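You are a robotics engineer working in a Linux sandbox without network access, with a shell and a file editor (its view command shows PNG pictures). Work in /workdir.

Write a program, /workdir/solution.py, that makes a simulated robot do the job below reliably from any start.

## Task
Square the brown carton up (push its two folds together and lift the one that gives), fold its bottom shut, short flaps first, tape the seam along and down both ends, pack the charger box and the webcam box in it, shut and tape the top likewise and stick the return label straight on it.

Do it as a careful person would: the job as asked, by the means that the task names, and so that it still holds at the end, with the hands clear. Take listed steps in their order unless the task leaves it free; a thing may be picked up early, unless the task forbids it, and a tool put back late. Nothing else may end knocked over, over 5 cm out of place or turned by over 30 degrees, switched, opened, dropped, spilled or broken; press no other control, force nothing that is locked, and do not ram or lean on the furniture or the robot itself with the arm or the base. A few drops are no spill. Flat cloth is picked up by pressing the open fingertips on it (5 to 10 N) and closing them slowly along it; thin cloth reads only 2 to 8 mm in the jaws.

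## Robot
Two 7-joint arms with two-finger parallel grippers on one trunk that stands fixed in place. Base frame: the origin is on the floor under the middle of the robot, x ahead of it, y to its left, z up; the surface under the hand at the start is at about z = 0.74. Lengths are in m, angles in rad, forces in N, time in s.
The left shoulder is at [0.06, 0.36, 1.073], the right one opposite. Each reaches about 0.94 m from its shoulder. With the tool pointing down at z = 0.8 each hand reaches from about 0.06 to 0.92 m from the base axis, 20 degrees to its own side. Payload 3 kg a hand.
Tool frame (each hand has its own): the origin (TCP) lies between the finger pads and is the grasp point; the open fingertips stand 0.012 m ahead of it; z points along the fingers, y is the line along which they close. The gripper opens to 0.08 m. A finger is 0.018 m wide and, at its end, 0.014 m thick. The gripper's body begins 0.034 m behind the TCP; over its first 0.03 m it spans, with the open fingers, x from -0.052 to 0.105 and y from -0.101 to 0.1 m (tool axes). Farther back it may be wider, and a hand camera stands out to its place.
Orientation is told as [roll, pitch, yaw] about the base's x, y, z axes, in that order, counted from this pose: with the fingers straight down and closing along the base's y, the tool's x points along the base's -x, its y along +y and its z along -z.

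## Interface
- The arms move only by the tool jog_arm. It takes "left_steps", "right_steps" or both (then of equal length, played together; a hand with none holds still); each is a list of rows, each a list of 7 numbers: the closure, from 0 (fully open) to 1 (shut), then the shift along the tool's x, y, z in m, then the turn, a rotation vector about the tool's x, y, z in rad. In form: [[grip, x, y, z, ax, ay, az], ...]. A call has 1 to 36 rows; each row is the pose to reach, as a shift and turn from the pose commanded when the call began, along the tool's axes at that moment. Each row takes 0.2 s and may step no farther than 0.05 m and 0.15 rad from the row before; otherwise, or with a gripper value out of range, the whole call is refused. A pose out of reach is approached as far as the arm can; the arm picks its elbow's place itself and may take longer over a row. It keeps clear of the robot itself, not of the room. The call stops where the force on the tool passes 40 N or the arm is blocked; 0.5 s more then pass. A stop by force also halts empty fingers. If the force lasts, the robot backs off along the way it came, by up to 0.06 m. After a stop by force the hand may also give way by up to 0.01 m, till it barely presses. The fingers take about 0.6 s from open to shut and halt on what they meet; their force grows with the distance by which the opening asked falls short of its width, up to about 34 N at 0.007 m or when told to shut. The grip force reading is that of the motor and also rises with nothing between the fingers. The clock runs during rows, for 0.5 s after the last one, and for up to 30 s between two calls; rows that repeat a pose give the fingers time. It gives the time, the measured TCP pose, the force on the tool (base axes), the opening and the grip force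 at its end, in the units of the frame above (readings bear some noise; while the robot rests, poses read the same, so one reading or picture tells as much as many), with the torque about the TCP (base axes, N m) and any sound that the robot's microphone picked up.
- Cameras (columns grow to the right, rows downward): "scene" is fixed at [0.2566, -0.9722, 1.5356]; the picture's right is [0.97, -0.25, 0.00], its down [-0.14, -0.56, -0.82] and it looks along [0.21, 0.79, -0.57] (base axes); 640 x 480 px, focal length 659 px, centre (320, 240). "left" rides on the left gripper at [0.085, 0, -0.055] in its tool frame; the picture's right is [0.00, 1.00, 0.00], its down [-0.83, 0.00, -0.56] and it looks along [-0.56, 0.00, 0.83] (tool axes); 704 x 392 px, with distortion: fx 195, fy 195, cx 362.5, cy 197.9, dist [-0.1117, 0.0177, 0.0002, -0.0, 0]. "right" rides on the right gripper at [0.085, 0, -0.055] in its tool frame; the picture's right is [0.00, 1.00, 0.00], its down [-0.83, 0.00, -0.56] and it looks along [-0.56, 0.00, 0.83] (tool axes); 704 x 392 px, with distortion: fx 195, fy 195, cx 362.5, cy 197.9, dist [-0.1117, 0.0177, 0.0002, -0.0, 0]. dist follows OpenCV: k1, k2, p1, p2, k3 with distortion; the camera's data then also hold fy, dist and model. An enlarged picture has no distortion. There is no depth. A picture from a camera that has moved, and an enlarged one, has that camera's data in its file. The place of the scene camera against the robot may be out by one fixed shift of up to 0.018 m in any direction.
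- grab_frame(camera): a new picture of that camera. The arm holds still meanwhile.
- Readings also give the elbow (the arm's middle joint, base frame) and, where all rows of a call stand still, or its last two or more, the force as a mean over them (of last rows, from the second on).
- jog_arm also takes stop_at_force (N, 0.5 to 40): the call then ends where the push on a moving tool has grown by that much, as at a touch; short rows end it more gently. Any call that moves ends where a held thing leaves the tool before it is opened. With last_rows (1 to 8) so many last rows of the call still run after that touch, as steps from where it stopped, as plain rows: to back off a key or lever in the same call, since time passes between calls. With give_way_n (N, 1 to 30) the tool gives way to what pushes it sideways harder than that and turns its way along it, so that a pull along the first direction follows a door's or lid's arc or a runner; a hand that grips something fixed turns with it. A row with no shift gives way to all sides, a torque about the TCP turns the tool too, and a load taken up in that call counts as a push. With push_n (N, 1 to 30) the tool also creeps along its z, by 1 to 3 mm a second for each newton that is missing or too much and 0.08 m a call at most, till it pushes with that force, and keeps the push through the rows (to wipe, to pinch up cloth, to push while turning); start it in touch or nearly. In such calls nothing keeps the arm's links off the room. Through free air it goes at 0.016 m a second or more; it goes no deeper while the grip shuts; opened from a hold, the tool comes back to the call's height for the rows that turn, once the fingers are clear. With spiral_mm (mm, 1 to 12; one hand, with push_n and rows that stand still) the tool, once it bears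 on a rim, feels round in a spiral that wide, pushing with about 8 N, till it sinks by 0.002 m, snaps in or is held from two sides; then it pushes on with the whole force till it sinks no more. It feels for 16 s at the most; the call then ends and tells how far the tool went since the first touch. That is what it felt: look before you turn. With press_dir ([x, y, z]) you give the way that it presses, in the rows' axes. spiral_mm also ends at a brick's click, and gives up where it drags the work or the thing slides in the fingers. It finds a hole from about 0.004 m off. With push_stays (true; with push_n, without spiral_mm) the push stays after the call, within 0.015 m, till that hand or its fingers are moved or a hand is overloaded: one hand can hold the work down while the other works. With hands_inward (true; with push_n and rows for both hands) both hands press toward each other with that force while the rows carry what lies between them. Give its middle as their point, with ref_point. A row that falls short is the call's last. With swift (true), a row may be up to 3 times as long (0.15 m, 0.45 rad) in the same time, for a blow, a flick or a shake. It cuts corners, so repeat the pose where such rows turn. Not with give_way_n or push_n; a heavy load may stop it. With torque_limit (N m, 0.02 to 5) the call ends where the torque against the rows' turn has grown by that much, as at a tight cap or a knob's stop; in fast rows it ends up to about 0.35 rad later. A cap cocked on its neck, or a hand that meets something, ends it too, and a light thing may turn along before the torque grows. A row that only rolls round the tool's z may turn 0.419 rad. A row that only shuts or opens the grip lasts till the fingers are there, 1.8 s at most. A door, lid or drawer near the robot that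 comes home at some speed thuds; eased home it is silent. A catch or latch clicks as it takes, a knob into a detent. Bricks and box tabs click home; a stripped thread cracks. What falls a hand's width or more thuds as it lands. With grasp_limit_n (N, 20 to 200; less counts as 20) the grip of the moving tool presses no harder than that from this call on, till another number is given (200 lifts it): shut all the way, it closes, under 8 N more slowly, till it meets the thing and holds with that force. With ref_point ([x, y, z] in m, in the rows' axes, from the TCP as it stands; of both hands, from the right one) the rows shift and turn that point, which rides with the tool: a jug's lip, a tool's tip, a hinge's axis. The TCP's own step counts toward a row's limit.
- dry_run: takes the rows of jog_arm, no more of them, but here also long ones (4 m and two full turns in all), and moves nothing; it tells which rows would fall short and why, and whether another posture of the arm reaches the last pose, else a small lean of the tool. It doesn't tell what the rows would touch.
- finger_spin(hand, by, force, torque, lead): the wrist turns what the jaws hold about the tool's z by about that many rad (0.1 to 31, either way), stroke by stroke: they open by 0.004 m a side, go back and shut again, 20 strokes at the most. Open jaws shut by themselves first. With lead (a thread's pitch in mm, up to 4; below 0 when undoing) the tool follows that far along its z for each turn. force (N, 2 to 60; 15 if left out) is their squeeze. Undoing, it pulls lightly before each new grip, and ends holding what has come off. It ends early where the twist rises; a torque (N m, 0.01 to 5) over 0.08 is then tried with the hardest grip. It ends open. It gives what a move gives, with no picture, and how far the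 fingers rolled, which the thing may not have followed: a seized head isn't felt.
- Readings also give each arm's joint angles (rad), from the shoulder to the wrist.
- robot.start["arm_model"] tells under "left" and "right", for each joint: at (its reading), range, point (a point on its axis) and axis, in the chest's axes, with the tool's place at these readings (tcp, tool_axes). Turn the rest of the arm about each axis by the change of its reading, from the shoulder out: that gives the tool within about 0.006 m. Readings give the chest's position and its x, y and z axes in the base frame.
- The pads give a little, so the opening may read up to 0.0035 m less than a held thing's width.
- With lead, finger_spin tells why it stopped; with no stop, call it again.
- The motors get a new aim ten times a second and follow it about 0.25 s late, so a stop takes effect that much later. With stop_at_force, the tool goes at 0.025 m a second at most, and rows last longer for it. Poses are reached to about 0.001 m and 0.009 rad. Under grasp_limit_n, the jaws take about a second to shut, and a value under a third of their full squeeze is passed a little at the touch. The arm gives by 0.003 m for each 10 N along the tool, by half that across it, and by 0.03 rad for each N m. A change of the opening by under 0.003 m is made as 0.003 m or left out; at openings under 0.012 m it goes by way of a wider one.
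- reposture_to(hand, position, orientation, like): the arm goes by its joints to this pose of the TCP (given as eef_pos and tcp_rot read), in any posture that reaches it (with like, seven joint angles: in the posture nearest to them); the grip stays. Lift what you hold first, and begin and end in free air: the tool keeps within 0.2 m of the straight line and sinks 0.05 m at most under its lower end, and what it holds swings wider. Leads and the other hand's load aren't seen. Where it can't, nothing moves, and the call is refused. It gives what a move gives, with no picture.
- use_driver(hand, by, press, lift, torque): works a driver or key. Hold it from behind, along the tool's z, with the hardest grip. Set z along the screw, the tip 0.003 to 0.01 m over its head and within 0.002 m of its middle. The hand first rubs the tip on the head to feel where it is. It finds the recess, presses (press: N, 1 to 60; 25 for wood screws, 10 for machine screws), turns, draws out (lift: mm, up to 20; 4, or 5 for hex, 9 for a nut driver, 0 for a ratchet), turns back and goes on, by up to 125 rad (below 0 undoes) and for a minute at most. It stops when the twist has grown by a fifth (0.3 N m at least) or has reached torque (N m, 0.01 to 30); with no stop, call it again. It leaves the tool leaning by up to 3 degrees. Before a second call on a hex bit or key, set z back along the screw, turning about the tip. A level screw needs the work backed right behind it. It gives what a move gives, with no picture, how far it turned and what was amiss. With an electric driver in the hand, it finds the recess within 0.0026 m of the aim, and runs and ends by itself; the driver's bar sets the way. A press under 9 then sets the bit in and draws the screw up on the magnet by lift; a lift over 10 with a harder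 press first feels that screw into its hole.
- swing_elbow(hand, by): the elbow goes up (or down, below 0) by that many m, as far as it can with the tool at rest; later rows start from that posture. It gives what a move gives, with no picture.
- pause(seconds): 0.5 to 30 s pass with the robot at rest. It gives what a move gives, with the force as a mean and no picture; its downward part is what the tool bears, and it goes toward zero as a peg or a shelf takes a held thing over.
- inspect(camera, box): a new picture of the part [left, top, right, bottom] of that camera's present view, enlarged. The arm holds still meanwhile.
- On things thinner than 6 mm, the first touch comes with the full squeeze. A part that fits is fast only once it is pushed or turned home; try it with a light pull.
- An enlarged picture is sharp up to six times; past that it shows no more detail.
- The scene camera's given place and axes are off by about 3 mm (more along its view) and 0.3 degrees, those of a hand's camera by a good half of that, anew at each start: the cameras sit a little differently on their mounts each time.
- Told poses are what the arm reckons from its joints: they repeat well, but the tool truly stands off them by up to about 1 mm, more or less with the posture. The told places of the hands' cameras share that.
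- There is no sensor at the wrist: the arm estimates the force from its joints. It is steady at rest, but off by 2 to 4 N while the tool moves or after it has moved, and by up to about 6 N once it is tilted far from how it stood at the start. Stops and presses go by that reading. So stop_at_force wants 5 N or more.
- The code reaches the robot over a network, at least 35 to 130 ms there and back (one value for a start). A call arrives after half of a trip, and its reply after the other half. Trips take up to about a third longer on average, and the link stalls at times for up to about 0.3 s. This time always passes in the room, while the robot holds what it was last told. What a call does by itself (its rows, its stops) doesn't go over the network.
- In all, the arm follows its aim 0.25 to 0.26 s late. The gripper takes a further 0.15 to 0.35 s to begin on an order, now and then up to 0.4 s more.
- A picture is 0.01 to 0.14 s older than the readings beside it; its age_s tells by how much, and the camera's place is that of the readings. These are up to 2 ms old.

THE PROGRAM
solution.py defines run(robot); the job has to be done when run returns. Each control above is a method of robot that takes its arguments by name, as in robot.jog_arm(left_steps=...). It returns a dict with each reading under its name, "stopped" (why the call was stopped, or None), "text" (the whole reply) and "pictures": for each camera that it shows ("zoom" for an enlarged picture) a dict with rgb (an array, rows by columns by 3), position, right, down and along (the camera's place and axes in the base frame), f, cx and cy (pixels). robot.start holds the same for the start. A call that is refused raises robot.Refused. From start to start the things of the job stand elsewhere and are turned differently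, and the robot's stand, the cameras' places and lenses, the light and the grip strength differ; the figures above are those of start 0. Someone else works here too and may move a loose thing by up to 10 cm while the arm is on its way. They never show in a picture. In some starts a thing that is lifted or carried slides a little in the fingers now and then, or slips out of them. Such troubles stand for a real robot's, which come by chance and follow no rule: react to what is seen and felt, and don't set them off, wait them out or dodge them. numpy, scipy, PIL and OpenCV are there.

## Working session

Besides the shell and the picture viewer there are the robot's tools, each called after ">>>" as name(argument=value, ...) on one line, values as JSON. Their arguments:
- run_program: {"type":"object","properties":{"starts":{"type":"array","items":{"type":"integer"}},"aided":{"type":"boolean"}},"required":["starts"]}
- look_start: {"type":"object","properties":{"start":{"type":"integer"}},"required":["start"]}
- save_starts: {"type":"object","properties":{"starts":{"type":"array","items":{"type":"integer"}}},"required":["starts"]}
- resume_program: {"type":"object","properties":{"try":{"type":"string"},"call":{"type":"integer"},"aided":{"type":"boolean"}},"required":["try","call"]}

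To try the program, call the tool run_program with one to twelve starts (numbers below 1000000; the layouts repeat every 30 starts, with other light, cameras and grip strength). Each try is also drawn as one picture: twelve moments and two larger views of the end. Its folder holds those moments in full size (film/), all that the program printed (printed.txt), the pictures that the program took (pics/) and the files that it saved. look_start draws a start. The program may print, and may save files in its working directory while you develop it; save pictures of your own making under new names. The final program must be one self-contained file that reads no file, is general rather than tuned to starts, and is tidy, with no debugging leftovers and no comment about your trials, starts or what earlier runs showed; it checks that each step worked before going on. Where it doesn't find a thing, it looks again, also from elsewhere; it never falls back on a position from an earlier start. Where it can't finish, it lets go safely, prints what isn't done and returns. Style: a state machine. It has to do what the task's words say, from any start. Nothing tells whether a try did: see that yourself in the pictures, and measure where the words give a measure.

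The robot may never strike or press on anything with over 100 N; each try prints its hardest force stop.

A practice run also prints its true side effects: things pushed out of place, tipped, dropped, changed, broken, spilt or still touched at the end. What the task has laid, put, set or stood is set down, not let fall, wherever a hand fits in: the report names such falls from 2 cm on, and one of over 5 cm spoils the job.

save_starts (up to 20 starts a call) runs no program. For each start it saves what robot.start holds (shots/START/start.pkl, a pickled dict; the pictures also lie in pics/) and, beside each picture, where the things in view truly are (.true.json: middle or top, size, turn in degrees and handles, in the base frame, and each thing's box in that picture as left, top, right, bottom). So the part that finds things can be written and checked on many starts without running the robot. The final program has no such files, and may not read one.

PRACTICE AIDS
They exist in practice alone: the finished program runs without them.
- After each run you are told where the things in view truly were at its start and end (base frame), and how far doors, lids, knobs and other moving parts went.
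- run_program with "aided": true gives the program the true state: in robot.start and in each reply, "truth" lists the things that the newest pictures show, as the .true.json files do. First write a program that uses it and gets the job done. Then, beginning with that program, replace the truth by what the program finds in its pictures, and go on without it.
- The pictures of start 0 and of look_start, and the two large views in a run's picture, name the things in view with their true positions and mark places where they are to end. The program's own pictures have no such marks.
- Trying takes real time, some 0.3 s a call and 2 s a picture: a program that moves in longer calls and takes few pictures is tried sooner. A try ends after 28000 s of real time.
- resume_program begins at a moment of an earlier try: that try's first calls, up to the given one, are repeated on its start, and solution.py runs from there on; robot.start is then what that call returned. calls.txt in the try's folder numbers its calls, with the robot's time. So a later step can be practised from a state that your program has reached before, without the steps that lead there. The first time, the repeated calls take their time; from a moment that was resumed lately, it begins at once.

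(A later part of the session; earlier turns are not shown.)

```bash
cd /workdir; ls runs | tail -15; wc -l src/*.py
```

```text
084_start600013
085_start600007
086_start600007
087_start720003
087_start720009
087_start720012
087_start720013
087_start720016
087_start720020
087_start720021
087_start720022
087_start720024
087_start720025
087_start720028
087_start720029
   126 src/a_geo.py
   132 src/b_arm.py
   142 src/c_plan.py
   296 src/d_moves.py
    91 src/e_rig.py
   338 src/f_see.py
   154 src/g_eyes.py
   111 src/g_stroke.py
   846 src/h_job.py
  2236 total
```

```bash
cd /workdir; grep -n "==\|CHECK\|TROUBLE\|REFUSED\|CANNOT" runs/087_start720009/log.txt | tail -60; ls runs/087_start720009 | head -80
```

```text
1:[0] == survey t=0.0
16:[7] == make_room t=5.8
38:[25] == square t=49.2
70:[55] == check_square t=119.4
87:[66] == stand_up t=131.8
121:[94] == check_standing t=178.6
138:[105] == carry t=190.3
165:[128] == fold_short t=221.9
180:[141] == fold_long t=255.6
210:[168] == take_gun t=300.0
228:  [183] CHECK share red 0.6033217458478177
230:  [185] CHECK share red 0.12458286985539488
235:[189] TROUBLE <run_path>.Trouble: the tape gun slid in the fingers
238:[191] == take_gun t=336.1
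252:  [202] CHECK share red 0.5951638065522621
254:  [204] CHECK share red 0.1545031055900621
259:[208] TROUBLE <run_path>.Trouble: the tape gun slid in the fingers
261:[209] == take_gun t=359.9
280:  [225] CHECK share red 0.615210843373494
282:  [227] CHECK share red 0.14572293716881152
287:[231] TROUBLE <run_path>.Trouble: the tape gun slid in the fingers
289:[232] == take_gun t=394.1
307:  [247] CHECK share red 0.5647104547221142
309:  [249] CHECK share red 0.14677481653147934
314:[253] TROUBLE <run_path>.Trouble: the tape gun slid in the fingers
316:[254] == take_gun t=425.6
335:  [270] CHECK share red 0.5927177177177178
337:  [272] CHECK share red 0.08310573546625048
342:[276] TROUBLE <run_path>.Trouble: the tape gun slid in the fingers
344:[277] == take_gun t=460.1
358:  [288] CHECK share red 0.6539488744753911
360:  [290] CHECK share red 0.09855862874951304
365:[294] TROUBLE <run_path>.Trouble: the tape gun slid in the fingers
calls.txt
film
film.png
log.txt
look_006.pkl
look_020.pkl
look_038.pkl
look_065.pkl
look_083.pkl
look_104.pkl
look_122.pkl
look_135.pkl
look_160.pkl
look_167.pkl
look_179.pkl
look_183.pkl
look_185.pkl
look_198.pkl
look_202.pkl
look_204.pkl
look_221.pkl
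look_225.pkl
look_227.pkl
look_243.pkl
look_247.pkl
look_249.pkl
look_266.pkl
look_270.pkl
look_272.pkl
look_284.pkl
look_288.pkl
look_290.pkl
pics
printed.txt
solution.py
spy_007_tab.jpg
spy_021_car.jpg
spy_039_car.jpg
spy_066_car.jpg
spy_066_cha.jpg
spy_066_lab.jpg
spy_066_tap.jpg
spy_066_web.jpg
spy_084_car.jpg
spy_105_car.jpg
spy_105_cha.jpg
spy_105_lab.jpg
spy_105_tap.jpg
spy_105_web.jpg
spy_123_car.jpg
spy_136_car.jpg
spy_161_car.jpg
spy_168_car.jpg
spy_179_tap.jpg
spy_198_tap.jpg
spy_221_tap.jpg
spy_243_tap.jpg
spy_266_tap.jpg
spy_284_tap.jpg
st_000_survey.pkl
st_007_make_room.pkl
st_025_square.pkl
st_055_check_square.pkl
st_066_stand_up.pkl
st_094_check_standing.pkl
st_105_carry.pkl
st_128_fold_short.pkl
st_141_fold_long.pkl
st_168_take_gun.pkl
st_191_take_gun.pkl
st_209_take_gun.pkl
st_232_take_gun.pkl
st_254_take_gun.pkl
st_277_take_gun.pkl
```

```bash
cd /workdir; sed -n 1,420p src/h_job.py
```

```text
# ---------------------------------------------------------------- the job

GUN_LEEWAY = 0.035
LYING_SHIFT = -0.028
TRIES = 6
STEPS = ('square the carton', 'fold the bottom', 'tape the bottom', *(f'pack the {name}' for name in PARCELS),
         'fold the top', 'tape the top', 'put the tape gun back', 'stick the label')

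# Something for the arms to do, by any one of its options, with the carton at a (place, size)
Demand = namedtuple('Demand', 'options closure carton touched gun weight', defaults=[('carton',), False, 1.0])


class Job:
    """The state machine. Each state returns the next one, or raises Trouble.

    After trouble the hands are got clear, and the job goes on in the state that was named as the fallback.
    """

    def __init__(self, robot):
        self.rig = Rig(robot)
        self.planner = Planner(robot.start)
        self.world = World()
        self.done = set()
        self.fallback = None
        self.load = None
        self.upright = False
        self.gun_home = None
        self.gun_grip = GUN_GRIP
        self.label_side = None
        self.packing = None
        self.work_place = None

    def run(self, state):
        setbacks = Counter()
        while state:
            self.fallback, name = state, (state.__name__, len(self.to_do))
            try:
                state = state()
            except Trouble as trouble:
                print(f'{state.__name__}: {trouble}')
                setbacks[name] += 1
                self.get_clear()
                state = self.fallback if setbacks[name] < TRIES else None
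        self.leave()
        print('Not done: ' + ', '.join(self.to_do) if self.to_do else 'Done.')

    @property
    def to_do(self):
        return [step for step in STEPS if step not in self.done]

    @property
    def side(self):
        return 'top' if self.upright else 'bottom'

    @property
    def crease(self):
        return UPRIGHT if self.upright else BOTTOM_UP

    @property
    def top(self):
        return LID if self.upright else BOTTOM

    @property
    def parcel(self):
        """The box that is to be packed next."""
        return next((name for name in PARCELS if f'pack the {name}' in self.to_do), None)

    # ------------------------------------------------------------ letting go

    def holds(self, name):
        hand, low, high = ('right', 0.015, 0.028) if name == 'tape gun' else ('left', 0.028, 0.062)
        return self.load == name and low < self.rig.width(hand) < high

    def get_clear(self):
        """Sets the carton down if it is carried, and lifts the hands off whatever they touch."""
        rig = self.rig
        if self.load == 'carton':
            rig.move(raised(rig.aim, -0.12), stride=0.005, stop_at_force=8)
            apart = 0.02 * unit(rig.aim['left'].p - rig.aim['right'].p)
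            rig.move([dict(rig.aim)] * 3, closure=0.4)
            rig.move({hand: rig.aim[hand].shifted(side * apart) for hand, side in HANDS.items()}, stride=0.005)
        if self.load != 'label' and not self.holds(self.load):
            self.load = None
        for hand, loads in (('left', ('label', *PARCELS)), ('right', ('tape gun',))):
            if self.load not in loads and rig.closure[hand] > 0.6:
                rig.move([{hand: rig.aim[hand]}] * 3, closure=0.3)
        rig.move({hand: pose.shifted(np.clip(TABLE_Z + 0.5 - pose.p[2], 0, 0.14) * Z)
                  for hand, pose in rig.aim.items()}, stride=0.015)

    def leave(self):
        """Puts down what is still held, and takes the hands away."""
        try:
            if self.holds('tape gun'):
                self.put_gun_back()
            elif self.parcel and self.holds(self.parcel):
                self.put_box_back()
            self.shape_hands(0)
            self.travel(self.planner.parked)
        except Trouble as trouble:
            print(f'leave: {trouble}')
            self.get_clear()

    # ------------------------------------------------------------ looking

    def look(self, hands=HANDS, at_gun=False):
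        """Takes new views, in which the arms and the held gun count for nothing. The gun blinds the right camera."""
        postures, tools = self.rig.postures, {hand: hand_balls(self.rig.width(hand)) for hand in HANDS}
        if self.load == 'tape gun' and not at_gun:
            hands = ['left']
            tools['right'] = np.vstack([tools['right'], gun_balls(self.gun_grip)])
        balls = [self.planner.arms[hand].balls(postures[hand], tools[hand]) for hand in HANDS]
        arms = [np.concatenate(part) for part in zip(*balls)]
        self.world.views = {hand: View(self.rig.picture(hand), arms) for hand in hands}

    def look_from(self, *lookouts):
        self.shape_hands(0, gun=self.load == 'tape gun')
        self.approach({index: [lookout] for index, lookout in enumerate(lookouts)}, self.scene(), 0.3)
        self.look()

    def find(self, name, *forms):
        """Finds a thing in the newest views, or else from other places."""
        for index in range(len(LOOKOUTS) + 1):
            if index:
                self.look_from(*LOOKOUTS[index - 1:], *LOOKOUTS[:index - 1])
            if self.world.spy(name, *forms):
                return self.world.places[name]
        raise Trouble(f'the {name} was not found')

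    def look_round(self, *forms):
        """Looks at the whole table anew. Tells which of the forms (expected place, shape) the carton has."""
        self.look_from(*LOOKOUTS)
        self.find('carton', *forms)
        for name in list(self.world.places):
            if name not in ('table', 'leaflet', 'carton'):
                self.world.spy(name)
        return next(index for index, (_, shape) in enumerate(forms) if shape is self.world.shapes['carton'])

    # ------------------------------------------------------------ getting there

    def shape_hands(self, closure, gun=False):
        """Tells the planner how wide the hands will be, and whether the gun is held."""
        self.planner.tool_balls = dict.fromkeys(HANDS, hand_balls(0.08 * (1 - closure)))
        if gun:
            self.planner.tool_balls['right'] = np.vstack([hand_balls(0.02), gun_balls(self.gun_grip)])

    def scene(self, *touched, carton=None):
        """The obstacles; what a hand holds is none."""
        blocks = {key: block for key, block in self.world.blocks(carton).items()
                  if key[0] != self.load or key[0] == 'label'}
        return Scene({key: block for key, block in blocks.items() if key[0] not in touched},
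                     {key: block for key, block in blocks.items() if key[0] in touched})

    def best(self, options, scene, enough=0.75, least=0.0):
        """The option (a list of steps) with the best plan, as its key and that plan."""
        best = (None, Plan(-3.0, None, 'no way'))
        for key, steps in options.items():
            plan = self.planner.rate(steps, scene, self.planner.parked, least)
            if plan.merit > best[1].merit:
                best, least = (key, plan), max(least, plan.merit)
            if plan.merit > enough:
                break
        return best

    def travel(self, goals):
        """Takes the arms by their joints to the goal postures, with room for a held gun or label to droop."""
        scene = self.scene()
        if self.load == 'tape gun':
            scene.avoided['table', 1] = Block.on(spot(0, 0, 0), (0.2, -1, 0), (1.2, 1, 0.07))
        elif self.load == 'label':
            self.planner.tool_balls['left'] = np.vstack([hand_balls(0), LABEL_BALLS])
        for _ in range(3):
            merit, legs = self.planner.route(goals, scene, self.rig.postures)
            if merit < 0:
                raise Trouble('there is no clear way for the arms')
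            arrived = all(self.swing(hand, posture) for hand, passing in legs for posture in passing)
            if arrived and all(np.abs(self.rig.postures[hand] - goal).max() < 0.15 for hand, goal in goals.items()):
                return
        if not arrived:
            raise Trouble('the arms did not get there')

    def swing(self, hand, goal):
        """Moves an arm straight by its joints, or else only its hand along that way. Tells whether the hand arrived."""
        arm, start = self.planner.arms[hand], self.rig.postures[hand]
        way = np.linspace(start, goal, 1 + 4 * math.ceil(np.abs(goal - start).max() / 0.7))
        for index in range(4, len(way), 4):
            if not self.rig.repose(hand, arm.pose(way[index]), way[index]):
                return not self.rig.move([{hand: arm.pose(posture)} for posture in way[index - 3:]])
        return True

    def approach(self, options, scene, enough=0.75):
        """Brings the hands to the first step of the best option, and gives its key."""
        key, plan = self.best(options, scene, enough)
        if plan.merit < 0:
            raise Trouble(f'the arms have no room ({plan.why})')
        entries = {hand: self.planner.entry(hand, goal, self.scene()) for hand, goal in plan.postures.items()}
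        self.travel(entries)
        self.rig.go(options[key][0])
        return key

    def can_follow(self, steps):
        """Whether the arms get through the steps from the postures that they have now."""
        fine = subdivide([self.rig.aim, *steps], 0.04, 0.17)
        return all(len(self.planner.arms[hand].follow(self.rig.postures[hand][None], [step[hand] for step in fine]))
                   for hand in steps[0])

    def hover(self, name, options, closure, touched=()):
        """Comes over a thing for the best of options(place), until it is seen to lie there still.

        Gives its place and the key of the option. The plan is made anew, twice at most, if it no longer fits.
        """
        for attempt in range(5):
            place = self.world.places[name]
            self.shape_hands(closure, gun=self.load == 'tape gun')
            key = self.approach(options(place), self.scene(name, *touched))
            hands = list(options(place)[key][0])
            self.rig.grip(closure, *hands)
            self.look(hands)
            aims = dict(self.rig.aim)
            found = self.find(name)
            far, angle = found.gap_to(place)
            if far < 0.015 and angle < 0.1 and all(aims[hand] is self.rig.aim[hand] for hand in HANDS):
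                if attempt >= 2 or key in options(found) and self.can_follow(options(found)[key]):
                    return found, key
        raise Trouble(f'the {name} does not stay where it was seen')

    def squeeze(self, step, gap, inward, force, stride):
        """Closes the hands in on the carton, from a gap, till they press with that force. Gives the gap then."""
        def pressure():
            return (self.rig.force('left') - self.rig.force('right')) @ inward / 2
        free = pressure()
        self.rig.go(step(gap), stride=0.004)
        while pressure() - free < force:
            gap -= stride
            if gap < -0.02:
                raise Trouble('the carton is not between the hands')
            self.rig.go(step(gap))
        return gap

    # ------------------------------------------------------------ choosing places

    def places_by(self, candidates, half, least_room, demands, enough, name='carton'):
        """The first of the candidate places that is good enough, else the best; gives its merit too.

        demands(place) yields what the arms have to do there.
        """
        best = (-1.0, None)
        for place in candidates:
            others, inset = self.world.room(place, half, name)
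            merit = 20 * (inset - least_room[1]) + 0.3
            if others < least_room[0] or inset < least_room[1] or merit <= best[0]:
                continue
            for demand in demands(place):
                merit = min(merit, self.merit(demand, best[0]))
                if merit <= max(best[0], 0):
                    break
            best = max(best, (merit, place), key=lambda option: option[0])
            if best[0] >= enough:
                break
        return best

    def merit(self, demand, least=0.0):
        self.shape_hands(demand.closure, demand.gun)
        scene = self.scene(*demand.touched, carton=demand.carton)
        _, plan = self.best(demand.options, scene, 0.6 / demand.weight, max(least, 0) / demand.weight)
        return demand.weight * plan.merit

    def open_places(self):
        """Places well out on the table, where the hands can roll the carton between them."""
        table = self.world.places['table']
        places = [table @ straight(x, y, yaw) for x in (-0.15, -0.11, -0.07, -0.04)
                  for y in (-0.08, -0.04, 0, 0.04, 0.08) for yaw in {0, round(-table.yaw / 2)}]
        return sorted(places, key=lambda place: np.linalg.norm(place.p[:2] - (0.47, -0.13)) + abs(place.yaw) / 500)

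    def turning(self, turnovers, *moves):
        """The demand to turn the carton over from start to end, for any one of the moves (start, end)."""
        clear = [(start, end) for start, end in moves
                 if min(self.world.room(start.toward(end, share), (SIDE, END))[0] for share in (0.3, 0.6, 1)) > 0.005]
        return Demand({(way, index): way.outline(*move) for index, move in enumerate(clear) for way in turnovers}, 0.55,
                      (moves[0][0], (SIDE, END, turnovers[0].tops[0])))

    def landing(self, turnovers):
        """Where to set the carton down after turning it: at the work place if possible. Gives merit and place."""
        start = self.world.places['carton']
        shifts = itertools.product((-0.03, 0, 0.03), np.arange(-0.024, 0.03, 0.012), (-8, 0, 8))
        places = [self.work_place, *self.open_places()[:14], *self.world.slides('carton', (SIDE, END), shifts)]
        return self.places_by(places, (SIDE, END), (0.01, -0.005), lambda end: [self.turning(turnovers, (start, end))],
                              0.5)

    def squaring_place(self):
        """The nearest place where the hands fit beside the flat carton, and its merit."""
        shifts = itertools.product(np.arange(-0.075, 0.11, 0.025), np.arange(-0.06, 0.07, 0.01), range(-24, 25, 8))

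        def demands(place):
            lying = place @ straight(0, LYING_SHIFT)
            yield Demand({0: along(place, squaring())}, 0.6, (place, FLAT), ('carton', 'table'))
            yield self.turning(STANDING_UP, *((lying, end) for end in [lying, *self.open_places()[:3]]))
        return self.places_by(self.world.slides('carton', FLAT, shifts), FLAT, (0.002, -0.04), demands, 0.4)

    def taping_demand(self, place):
        return Demand({0: along(place, taping(self.top, self.gun_grip))}, 0.35,
                      (place, (SIDE, END, self.crease + 0.055)), ('carton', 'tape gun'), gun=True)

    def can_tape(self):
        return self.merit(self.taping_demand(self.world.places['carton'])) > 0.03

    def working_place(self):
        """A place where the flaps can be folded and taped, and its merit."""
        world, crease = self.world, self.crease
        places = [world.places['table'] @ straight(x, y, yaw) for x in (-0.19, -0.173, -0.155, -0.13)
                  for y in np.arange(-0.15, 0.12, 0.035) for yaw in (10, 0, -8, -16, -24, -32, -40)]
        places.sort(key=lambda place: np.linalg.norm(place.p[:2] - (0.39, -0.16)) + abs(place.yaw + 20) / 250)

        def demands(place):
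            carton = place, (SIDE, END, crease + 0.055)
            yield self.taping_demand(place)
            yield Demand({0: along(world.places['tape gun'], taking_gun())}, 0.3, carton, ('tape gun', 'table'),
                         weight=1.5)
            yield Demand(short_options(place, crease), 0, carton)
            yield Demand(long_options(place, crease, self.upright), 1, carton)
            if self.upright:
                yield Demand(spreading_options(place), 1, carton)
                yield Demand(labelling_options(place, 1), 1, carton)
            else:
                yield self.turning(shifting(BOTTOM), (place, place))
        return self.places_by(places, (SIDE, END), (0.03, -0.02), demands, 0.5)

    def taking_place(self):
        """The nearest place where the hand fits round the next box, and its merit."""
        name, start = self.parcel, self.world.places[self.parcel]
        half = vec(*PARCELS[name].size) / 2
        shifts = itertools.product(np.arange(-0.1, 0.11, 0.025), np.arange(-0.1, 0.11, 0.025), (-40, -20, 0, 20, 40))

        def demands(place):
            yield Demand(self.roomy_packing_options(place), 0.08, None, (name, 'table', 'carton'))
            if start.gap_to(place) > (1e-6, 1e-6):
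                yield Demand(self.drawing_options(start, place), 0.7, None, (name,), weight=2.0)
        least_room = np.minimum(self.world.room(start, half, name), 0.001) - 0.001
        return self.places_by(self.world.slides(name, half, shifts), half, least_room, demands, 0.3, name)

    def choose_work_place(self):
        merit, self.work_place = self.working_place()
        if merit <= 0:
            raise Trouble('there is no place to work on the carton')

    # ------------------------------------------------------------ states: erecting the carton

    def survey(self):
        self.look_from(*LOOKOUTS)
        self.world.places.clear()
        for name in self.world.shapes:
            self.find(name)
        return self.make_room

    def make_room(self):
        """Slides the flat carton aside if the hands would not fit beside it."""
        rig, start = self.rig, self.world.places['carton']
        merit, place = self.squaring_place()
        if not self.gun_home and (merit < 0.35 or self.working_place()[0] < 0.35):
            return self.move_gun_aside
        if merit <= 0:
            self.fallback = self.survey
            raise Trouble('there is no room beside the carton')
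        far, angle = place.gap_to(start)
        if far > 0.001 or angle > 0.01:
            start, _ = self.hover('carton', lambda at: {0: [placed(at, on_flat(0.18)), placed(at, on_flat(0.01)),
                                                            placed(place, on_flat(0.01))]}, 0.6, ['table'])
            rig.go(placed(start, on_flat(0.03)))
            rig.go(placed(start, on_flat(0.005)), stride=0.005)
            rig.go([placed(start.toward(place, share), on_flat(0.005)) for share in (0.25, 0.5, 0.75, 1)], stride=0.008)
            rig.go(placed(place, on_flat(0.1)), stride=0.02)
            self.world.places['carton'] = place
        return self.square

    def move_gun_aside(self):
        start = self.world.places['tape gun'] if self.holds('tape gun') else self.grasp_gun()
        end = self.beside_home(GUN_LEEWAY)
        self.rig.go([placed(at, {'right': GUN_GRIP.shifted(0.004 * Z)}) for at in (start, end)], stride=0.006)
        self.release_gun(end)
        return self.stand_up if 'square the carton' in self.done else self.make_room

    def square(self):
        """Pushes the two folds together, lifts the one that gives, and holds the walls past square till they stay."""
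        rig = self.rig
        self.fallback = self.make_room
        place, _ = self.hover('carton', lambda at: {0: along(at, squaring())}, 0.6, ['table'])
        self.fallback = self.check_square
        rig.go(placed(place, raised(on_folds(0, gap=0.007), 0.07)))
        rig.go(placed(place, on_folds(0, gap=0.007)), stride=0.005, stop_at_force=15)
        gap = self.squeeze(lambda gap: placed(place, on_folds(0, gap=gap)), -0.002, place.R[:, 1], 23, 0.001)
        rig.go(along(place, opening((4, 6, 9, 12, 16, *range(20, 131, 5)), gap)), stride=0.007)
        rig.wait(20)
        rig.go(along(place, letting_down(gap)), stride=0.007)
        left, right = (place.inverse() @ rig.aim[hand] for hand in HANDS)
        rig.go(placed(place, {'left': left.shifted(0.01 * Y)}), stride=0.002)
        rig.go(along(place, [{'left': left.shifted(vec(0, 0.03, 0.06)), 'right': right.shifted(vec(0, -0.01, 0.01))},
                             {'left': left.shifted(vec(0, 0.07, 0.23)), 'right': right.shifted(vec(0, -0.04, 0.1))}]))
        self.world.expect_carton(place @ straight(0, LYING_SHIFT), lying(90))
        return self.check_square

    def check_square(self):
        world, place = self.world, self.world.places['carton']
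        self.done.discard('square the carton')
        self.look_round((place, lying(90)), (place @ straight(0, WIDTH / 2), lying(20)))
        angle = world.extras['carton'][0]
        if angle < 70:
            self.fallback = self.flatten
            raise Trouble(f'the walls stand at {angle:.0f} degrees')
        self.done.add('square the carton')
        return self.stand_up

    def flatten(self):
        """Presses the carton flat again if it is half open, for a new attempt."""
        rig, place, angle = self.rig, self.world.places['carton'], self.world.extras['carton'][0]
        self.fallback = self.check_square
        if angle > 6:
            place, _ = self.hover('carton', lambda at: {0: along(at, flattening(angle))}, 0.6, ['table'])
            _, near, *down, away = along(place, flattening(angle))
            rig.go(near)
```

```bash
cd /workdir; sed -n 420,846p src/h_job.py
```

```text
            rig.go(near)
            rig.move(down, stride=0.005, stop_at_force=15)
            rig.wait(15)
            rig.go(away)
        self.world.expect_carton(place @ straight(0, -WIDTH / 2), FLAT_CARTON)
        return self.make_room

    def turn(self, turnovers, merit, end):
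        """Clamps the carton by its end walls, turns it and sets it down at the end place."""
        rig = self.rig
        if merit <= 0:
            raise Trouble('there is no room to turn the carton')
        start, way = self.hover('carton', lambda at: {way: way.outline(at, end) for way in turnovers}, 0.55)
        rig.go(placed(start, way.taking(0.02)), stride=0.02, stop_at_force=15)
        self.load = 'carton'
        gap = self.squeeze(lambda gap: placed(start, way.taking(gap)), 0.0, start.R[:, 1], 11, 0.0015)
        rig.go(way.way(start, end, gap), stride=0.015, turn=0.09)
        rig.go(placed(end, way.leaving(gap)), stride=0.003)
        rig.go(placed(end, way.leaving(0.02)), stride=0.005)
        self.load = None
        self.world.places['carton'] = end
        rig.go(way.outline(start, end)[-1])
        return end

    def stand_up(self):
        """Stands the tube on its top flaps."""
        self.fallback = self.check_standing
        self.choose_work_place()
        landing = self.landing(STANDING_UP)
        if landing[0] < 0.25 and not self.gun_home:
            return self.move_gun_aside
        self.world.expect_carton(self.turn(STANDING_UP, *landing), standing(False, UNFOLDED, UNFOLDED))
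        return self.check_standing

    def check_standing(self):
        place = self.world.places['carton']
        if self.look_round((place, standing(False, UNFOLDED, UNFOLDED)), (place, lying(90))):
            self.fallback = self.check_square
            raise Trouble('the carton still lies on its side')
        return self.carry

    def turn_over(self):
        """Turns the carton onto its taped bottom."""
        self.fallback = self.check_upright
        self.upright = True
        self.choose_work_place()
        start = self.world.places['carton']
        landing = self.landing(TURNING_OVER)
        if landing[0] < 0.35:
            def demands(place):
                yield self.turning(TURNING_OVER, (place, place))
                yield self.turning(shifting(BOTTOM), (start, place))
            stage = self.places_by(self.open_places(), (SIDE, END), (0.03, 0.0), demands, 0.5)
            if stage[0] > landing[0] + 0.1:
                self.turn(shifting(BOTTOM), *stage)
                landing = self.landing(TURNING_OVER)
        self.world.expect_carton(self.turn(TURNING_OVER, *landing), standing(True, UNFOLDED, UNFOLDED))
        return self.check_upright

    def check_upright(self):
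        place = self.world.places['carton']
        self.look_round((place, standing(True, UNFOLDED, UNFOLDED)))
        place = self.world.places['carton']
        if self.world.share('tape', place @ plate(-0.015, 0.015, -0.09, 0.09, BOTTOM)) > 0.4:
            self.upright, self.fallback = False, self.turn_over
            self.world.expect_carton(place, standing(False, TAPED, TAPED))
            raise Trouble('the taped bottom is still on top')
        return self.carry

    def carry(self):
        """Takes the carton by its short flaps to the work place."""
        rig, end = self.rig, self.work_place
        far, angle = end.gap_to(self.world.places['carton'])
        if far > 0.01 or angle > 0.05:
            start, _ = self.hover('carton', lambda at: {0: carrying(self.crease, at, end)}, 0.4)
            steps = carrying(self.crease, start, end)
            rig.go(steps[1], stride=0.02)
            rig.grip(1, *HANDS)
            if min(rig.width(hand) for hand in HANDS) < 0.0012:
                raise Trouble('a short flap is not between the fingers')
            rig.go(steps[2:-1], stride=0.015, turn=0.06)
            rig.grip(0.4, *HANDS)
            rig.go(steps[-1])
            self.world.places['carton'] = end
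        return self.spread if self.upright else self.fold_short

    # ------------------------------------------------------------ states: flaps

    def flap_angles(self, place, long, short):
        """Looks at the upper flaps: gives the angles of the two long ones."""
        self.world.expect_carton(place, standing(self.upright, long, short))
        self.look()
        self.find('carton')
        return self.world.extras['carton'][:2]

    def spread(self):
        rig = self.rig
        place, near = self.hover('carton', spreading_options, 1)
        steps = along(place, spreading(near))
        rig.go(steps[1], stride=0.02)
        rig.go(steps[2:-3], stride=0.008)
        rig.wait(6)
        rig.go(steps[-3:], stride=0.015)
        if max(self.flap_angles(place, SPREAD, UNFOLDED)) > -25:
            raise Trouble('a long flap does not stay spread')
        return self.free_box

    def fold_short(self):
        rig, crease = self.rig, self.crease
        place, lean = self.hover('carton', lambda at: short_options(at, crease), 0)
        steps = short_options(place, crease)[lean]
        rig.go(steps[1], stride=0.02)
        rig.go(steps[2:-3], stride=0.008)
        rig.wait(15)
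        rig.go(steps[-3], stride=0.008)
        rig.go(steps[-2:])
        self.world.expect_carton(place, standing(self.upright, SPREAD if self.upright else UNFOLDED, LEVEL))
        return self.fold_long

    def fold_long(self):
        rig, crease = self.rig, self.crease
        place, near = self.hover('carton', lambda at: long_options(at, crease, self.upright), 1)
        steps = long_options(place, crease, self.upright)[near]
        rig.go(steps[1], stride=0.02)
        if rig.move(steps[2:-5], stride=0.008, stop_at_force=20):
            self.fallback = self.fold_short
            raise Trouble('the short flaps are in the way of the long ones')
        rig.go(steps[-5:-3], stride=0.008)
        rig.wait(10)
        rig.go(steps[-3:], stride=0.015)
        if min(self.flap_angles(place, SPRUNG, LEVEL)) < 38:
            raise Trouble('a long flap has sprung back too far')
        self.done.add(f'fold the {self.side}')
        return self.take_gun

    # ------------------------------------------------------------ states: tape

    def grasp_gun(self):
        rig = self.rig
        place, _ = self.hover('tape gun', lambda at: {0: along(at, taking_gun())}, 0.3, ['table'])
        _, near, grip = along(place, taking_gun())
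        rig.go(near)
        rig.go(grip, stride=0.008, stop_at_force=12)
        rig.grip(1, 'right')
        self.load, self.gun_grip = 'tape gun', GUN_GRIP
        if not self.holds('tape gun'):
            raise Trouble('the tape gun was not gripped')
        self.gun_home = self.gun_home or place
        return place

    def lift_gun(self, place):
        """Lifts the gun, and lays it down again if its handle is seen to slide down between the fingers."""
        def seating():
            self.look(['right'], at_gun=True)
            return self.world.share('red', self.rig.pose('right') @ GUN_GRIP.inverse() @ HANDLE_TOP)
        over, near, _ = along(place, taking_gun())
        gripped = seating()
        for step in (near, over):
            self.rig.go(step, stride=0.015)
            if seating() < gripped / 3:
                self.rig.move(near, stride=0.005, stop_at_force=10)
                self.release_gun(place)
                raise Trouble('the tape gun slid in the fingers')

    def release_gun(self, place):
        over, near, grip = along(place, taking_gun(self.gun_grip))
        self.rig.move(grip, stride=0.005, stop_at_force=10)
        self.rig.grip(0.3, 'right')
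        self.load, self.gun_grip, self.world.places['tape gun'] = None, GUN_GRIP, place
        self.rig.go([near, over])

    def beside_home(self, by):
        """The gun's own place, moved that far toward the table's right edge if there is room."""
        table = self.world.places['table']
        return self.gun_home.shifted(-np.clip((table.inverse() @ self.gun_home.p)[1] + 0.355, 0, by) * table.R[:, 1])

    def take_gun(self):
        taped = f'tape the {self.side}' in self.done
        if not self.holds('tape gun'):
            if not taped and not self.can_tape():
                return self.bring_back
            self.lift_gun(self.grasp_gun())
        return self.put_gun_back if taped else self.check_grip

    def bring_back(self):
        """Moves the carton, its flaps folded, from where it has strayed to a place where it can be taped."""
        ways = shifting(self.top)
        self.choose_work_place()
        self.turn(ways, self.merit(self.turning(ways, (self.world.places['carton'], self.work_place))), self.work_place)
        self.look_round((self.work_place, self.world.shapes['carton']))
        if not self.can_tape():
            raise Trouble('the carton has not reached the work place')
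        return self.take_gun

    def check_grip(self):
        """Measures how the gun sits in the fingers and, with the same camera, where the seam is."""
        self.fallback = self.take_gun
        options = showing_options(self.world.places['carton'], self.top)
        self.shape_hands(0, gun=True)
        _, over_carton = options[self.approach(options, self.scene())]
        self.rig.grip(0, 'left')
        self.look(['left'], at_gun=True)
        self.world.classify()
        slip, share = locate_held_gun(self.world.views['left'], self.rig.pose('right') @ GUN_GRIP.inverse())
        if share < 0.35:
            self.fallback = self.put_gun_back
            raise Trouble('the tape gun does not sit in the fingers as it should')
        self.gun_grip = slip.inverse() @ GUN_GRIP
        self.rig.go(over_carton)
        self.look()
        self.find('carton')
        if not self.can_tape():
            self.fallback = self.put_gun_back
            raise Trouble('the carton cannot be taped where it stands')
        return self.tape

    def tape(self):
        rig, top, place = self.rig, self.top, self.world.places['carton']
        self.fallback = self.take_gun
        self.shape_hands(0.35, gun=True)
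        self.approach({0: along(place, taping(top, self.gun_grip))}, self.scene('carton'))
        rig.grip(0.35, 'left')
        self.look()
        far, angle = self.find('carton').gap_to(place)
        if far > 0.02 or angle > 0.08:
            raise Trouble('the carton has been moved')
        stroke = TapeStroke(rig, place, top, self.gun_grip)
        stroke.run()
        self.world.expect_carton(stroke.place, standing(self.upright, TAPED, TAPED))
        self.done.add(f'tape the {self.side}')
        return self.put_gun_back

    def put_gun_back(self):
        self.fallback = self.take_gun
        self.shape_hands(0.35, gun=True)
        leeways = (0, GUN_LEEWAY / 2, GUN_LEEWAY) if self.upright else (GUN_LEEWAY, 0)
        options = {by: along(self.beside_home(by), taking_gun(self.gun_grip)) for by in leeways}
        leeway = self.approach(options, self.scene('table', 'tape gun'), 0.25)
        self.rig.go(options[leeway][1])
        self.release_gun(self.beside_home(leeway))
        self.look(['right'])
        far, angle = self.find('tape gun').gap_to(self.gun_home)
        if far > 0.047 or angle > 0.35:
            raise Trouble('the tape gun does not lie in its place')
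        if f'tape the {self.side}' not in self.done:
            return self.take_gun
        if self.upright:
            self.done.add('put the tape gun back')
        return self.check_tape

    def check_tape(self):
        self.hover('carton', lambda at: {turn: [placed(at, over_ends(self.top, turn))] for turn in (0, 20, -20)}, 0)
        if not self.world.taped(self.top):
            self.done -= {f'tape the {self.side}', 'put the tape gun back'}
            self.fallback = self.take_gun
            raise Trouble('the tape does not cover the seam and both ends')
        return self.take_label if self.upright else self.turn_over

    # ------------------------------------------------------------ states: packing

    def packing_options(self, place):
        box, carton = PARCELS[self.parcel], self.world.places['carton']
        return {(turn, facing): box.packing(place, turn, carton, facing) for facing in (-1, 1) for turn in (0, 180)}

    def roomy_packing_options(self, place):
        """Those in which the hand keeps off the carton as it takes the box."""
        carton, balls = self.world.blocks()['carton', 0], hand_balls(0.08)
        return {key: steps for key, steps in self.packing_options(place).items()
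                if carton.clearance(steps[1]['left'] @ balls[:, :3], balls[:, 3]) > 0.012}

    def drawing_options(self, start, end):
        return {turn: PARCELS[self.parcel].drawing(start, end, turn) for turn in range(0, 360, 45)}

    def free_box(self):
        """Draws the next box away from its neighbours if the hand would not fit round it."""
        rig, name = self.rig, self.parcel
        merit, end = self.taking_place()
        if merit <= 0:
            self.fallback = self.check_box
            raise Trouble(f'there is no room round the {name}')
        if self.world.places[name].gap_to(end) > (1e-6, 1e-6):
            start, turn = self.hover(name, lambda at: self.drawing_options(at, end), 0.7)
            _, near, *drawn, away = self.drawing_options(start, end)[turn]
            rig.go(near)
            rig.go(drawn, stride=0.005, turn=0.04)
            rig.go(away, stride=0.02)
            self.world.places[name] = end
        return self.take_box

    def take_box(self):
        rig, name = self.rig, self.parcel
        self.fallback = self.check_box
        place, self.packing = self.hover(name, self.roomy_packing_options, 0.08, ['table', 'carton'])
        _, take, lifted, over, leave = self.packing_options(place)[self.packing]
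        rig.go(raised(take, 0.04))
        rig.go(take, stride=0.008, stop_at_force=12)
        rig.grip(1, 'left')
        self.load = name
        if not self.holds(name):
            raise Trouble(f'the {name} was not gripped')
        rig.go(raised(take, 0.03), stride=0.01)
        rig.go(lifted)
        return self.stow_box

    def stow_box(self):
        rig, name = self.rig, self.parcel
        self.fallback = self.check_box
        *_, over, leave = self.packing_options(self.world.places[name])[self.packing]
        rig.go(over)
        self.look(['right'])
        if self.world.has_moved('carton'):
            raise Trouble('the carton has been moved')
        rig.go(raised(leave, 0.03), stride=0.015)
        rig.move(leave, stride=0.004, stop_at_force=12)
        rig.grip(0.1, 'left')
        self.load = None
        rig.go(over, stride=0.02)
        return self.check_box

    def check_box(self):
        """Sees whether the box has ended up in the carton. If it is in the hand still, it is put back first."""
        world, name = self.world, self.parcel
        if self.holds(name):
            self.put_box_back()
        self.look_round((world.places['carton'], world.shapes['carton']))
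        if world.share(PARCELS[name].shaded, world.places['carton'] @ plate(-0.06, 0.06, -0.095, 0.095, 0.1)) < 0.05:
            self.fallback = self.free_box
            raise Trouble(f'the {name} is not in the carton')
        del world.places[name]
        self.done.add(f'pack the {name}')
        return self.free_box if self.parcel else self.fold_short

    def put_box_back(self):
        _, take, lifted, _, _ = self.packing_options(self.world.places[self.parcel])[self.packing]
        self.rig.go(lifted)
        self.rig.move(take, stride=0.005, stop_at_force=7)
        self.rig.grip(0.08, 'left')
        self.load = None
        self.rig.go(lifted)

    # ------------------------------------------------------------ states: label

    def take_label(self):
        rig = self.rig
        place, self.label_side = self.hover('label', peeling_options, 0.62, ['table'])
        steps = along(place, peeling(self.label_side))
        rig.go(steps[1], stride=0.02)
        rig.go(steps[2], stride=0.01)
        rig.go([raised(steps[2], 0.004)] * 4, closure=1)
        self.load = 'label'
        rig.move(steps[3:], stride=0.006)
        self.look(['left'])
        if self.world.share('white', place @ LABEL_FACE) > 0.3:
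            self.load = None
            raise Trouble('the label is still on the feeder')
        self.world.shapes['label'] = FEEDER
        return self.stick_label

    def stick_label(self):
        rig, side = self.rig, self.label_side
        place, across = self.hover('carton', lambda at: labelling_options(at, side), 1)
        twist, clearness = locate_held_label(self.world.views['right'], rig.pose('left'))
        if clearness > 0.55 and abs(twist) > 5:
            place, across = self.hover('carton', lambda at: labelling_options(at, side, twist), 1)
        else:
            twist = 0.0
        *lay, press, slide_off, away = labelling_options(place, side, twist)[across]
        rig.go(lay[1], stride=0.015)
        rig.go(lay[2:], stride=0.005)
        rig.move(press, stride=0.002, stop_at_force=15)
        rig.grip(0.85, 'left')
        self.load = None
        rig.go(slide_off, stride=0.004)
        rig.go(away, stride=0.015)
        self.fallback = self.check_label
        for closure in (1, 0.5):
            rig.go([placed(place, {'right': dabbing(across, -0.048, 0.02, 5)})] * 4, closure=closure)
            for where in np.linspace(-0.048, 0.048, 6):
                rig.move(along(place, smoothing(across, where)), stride=0.004, turn=0.05)
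        rig.go(raised({'right': rig.aim['right']}, 0.1))
        return self.check_label

    def check_label(self):
        self.look_from(*LOOKOUTS)
        self.find('carton')
        turn = self.world.label_on_lid()
        if turn is None:
            self.fallback = self.stick_label
            raise Trouble('the label is not on the lid')
        if abs(turn) > 8:
            self.fallback = None
            raise Trouble(f'the label is stuck on {turn:.0f} degrees askew')
        self.done.add('stick the label')
        return None


def along(place, steps):
    return [placed(place, step) for step in steps]


def short_options(place, crease):
    return {lean: along(place, short_fold(crease, lean)) for lean in (0, 15)}


def long_options(place, crease, spread):
    return {near: along(place, long_fold(crease, spread, near)) for near in HANDS}


def showing_options(place, top):
    return {way: along(place, showing_gun(top, *way)) for way in ((-0.12, 60), (-0.08, 45), (-0.12, 30), (-0.02, 30))}


def spreading_options(place):
    return {near: along(place, spreading(near)) for near in HANDS}


def peeling_options(place):
    return {side: along(place, peeling(side)) for side in (1, -1)}


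def labelling_options(place, side, twist=0.0):
    return {across: along(place, labelling(across, side, twist)) for across in (0.031, -0.031)}


def run(robot):
    job = Job(robot)
    job.run(job.survey)
```

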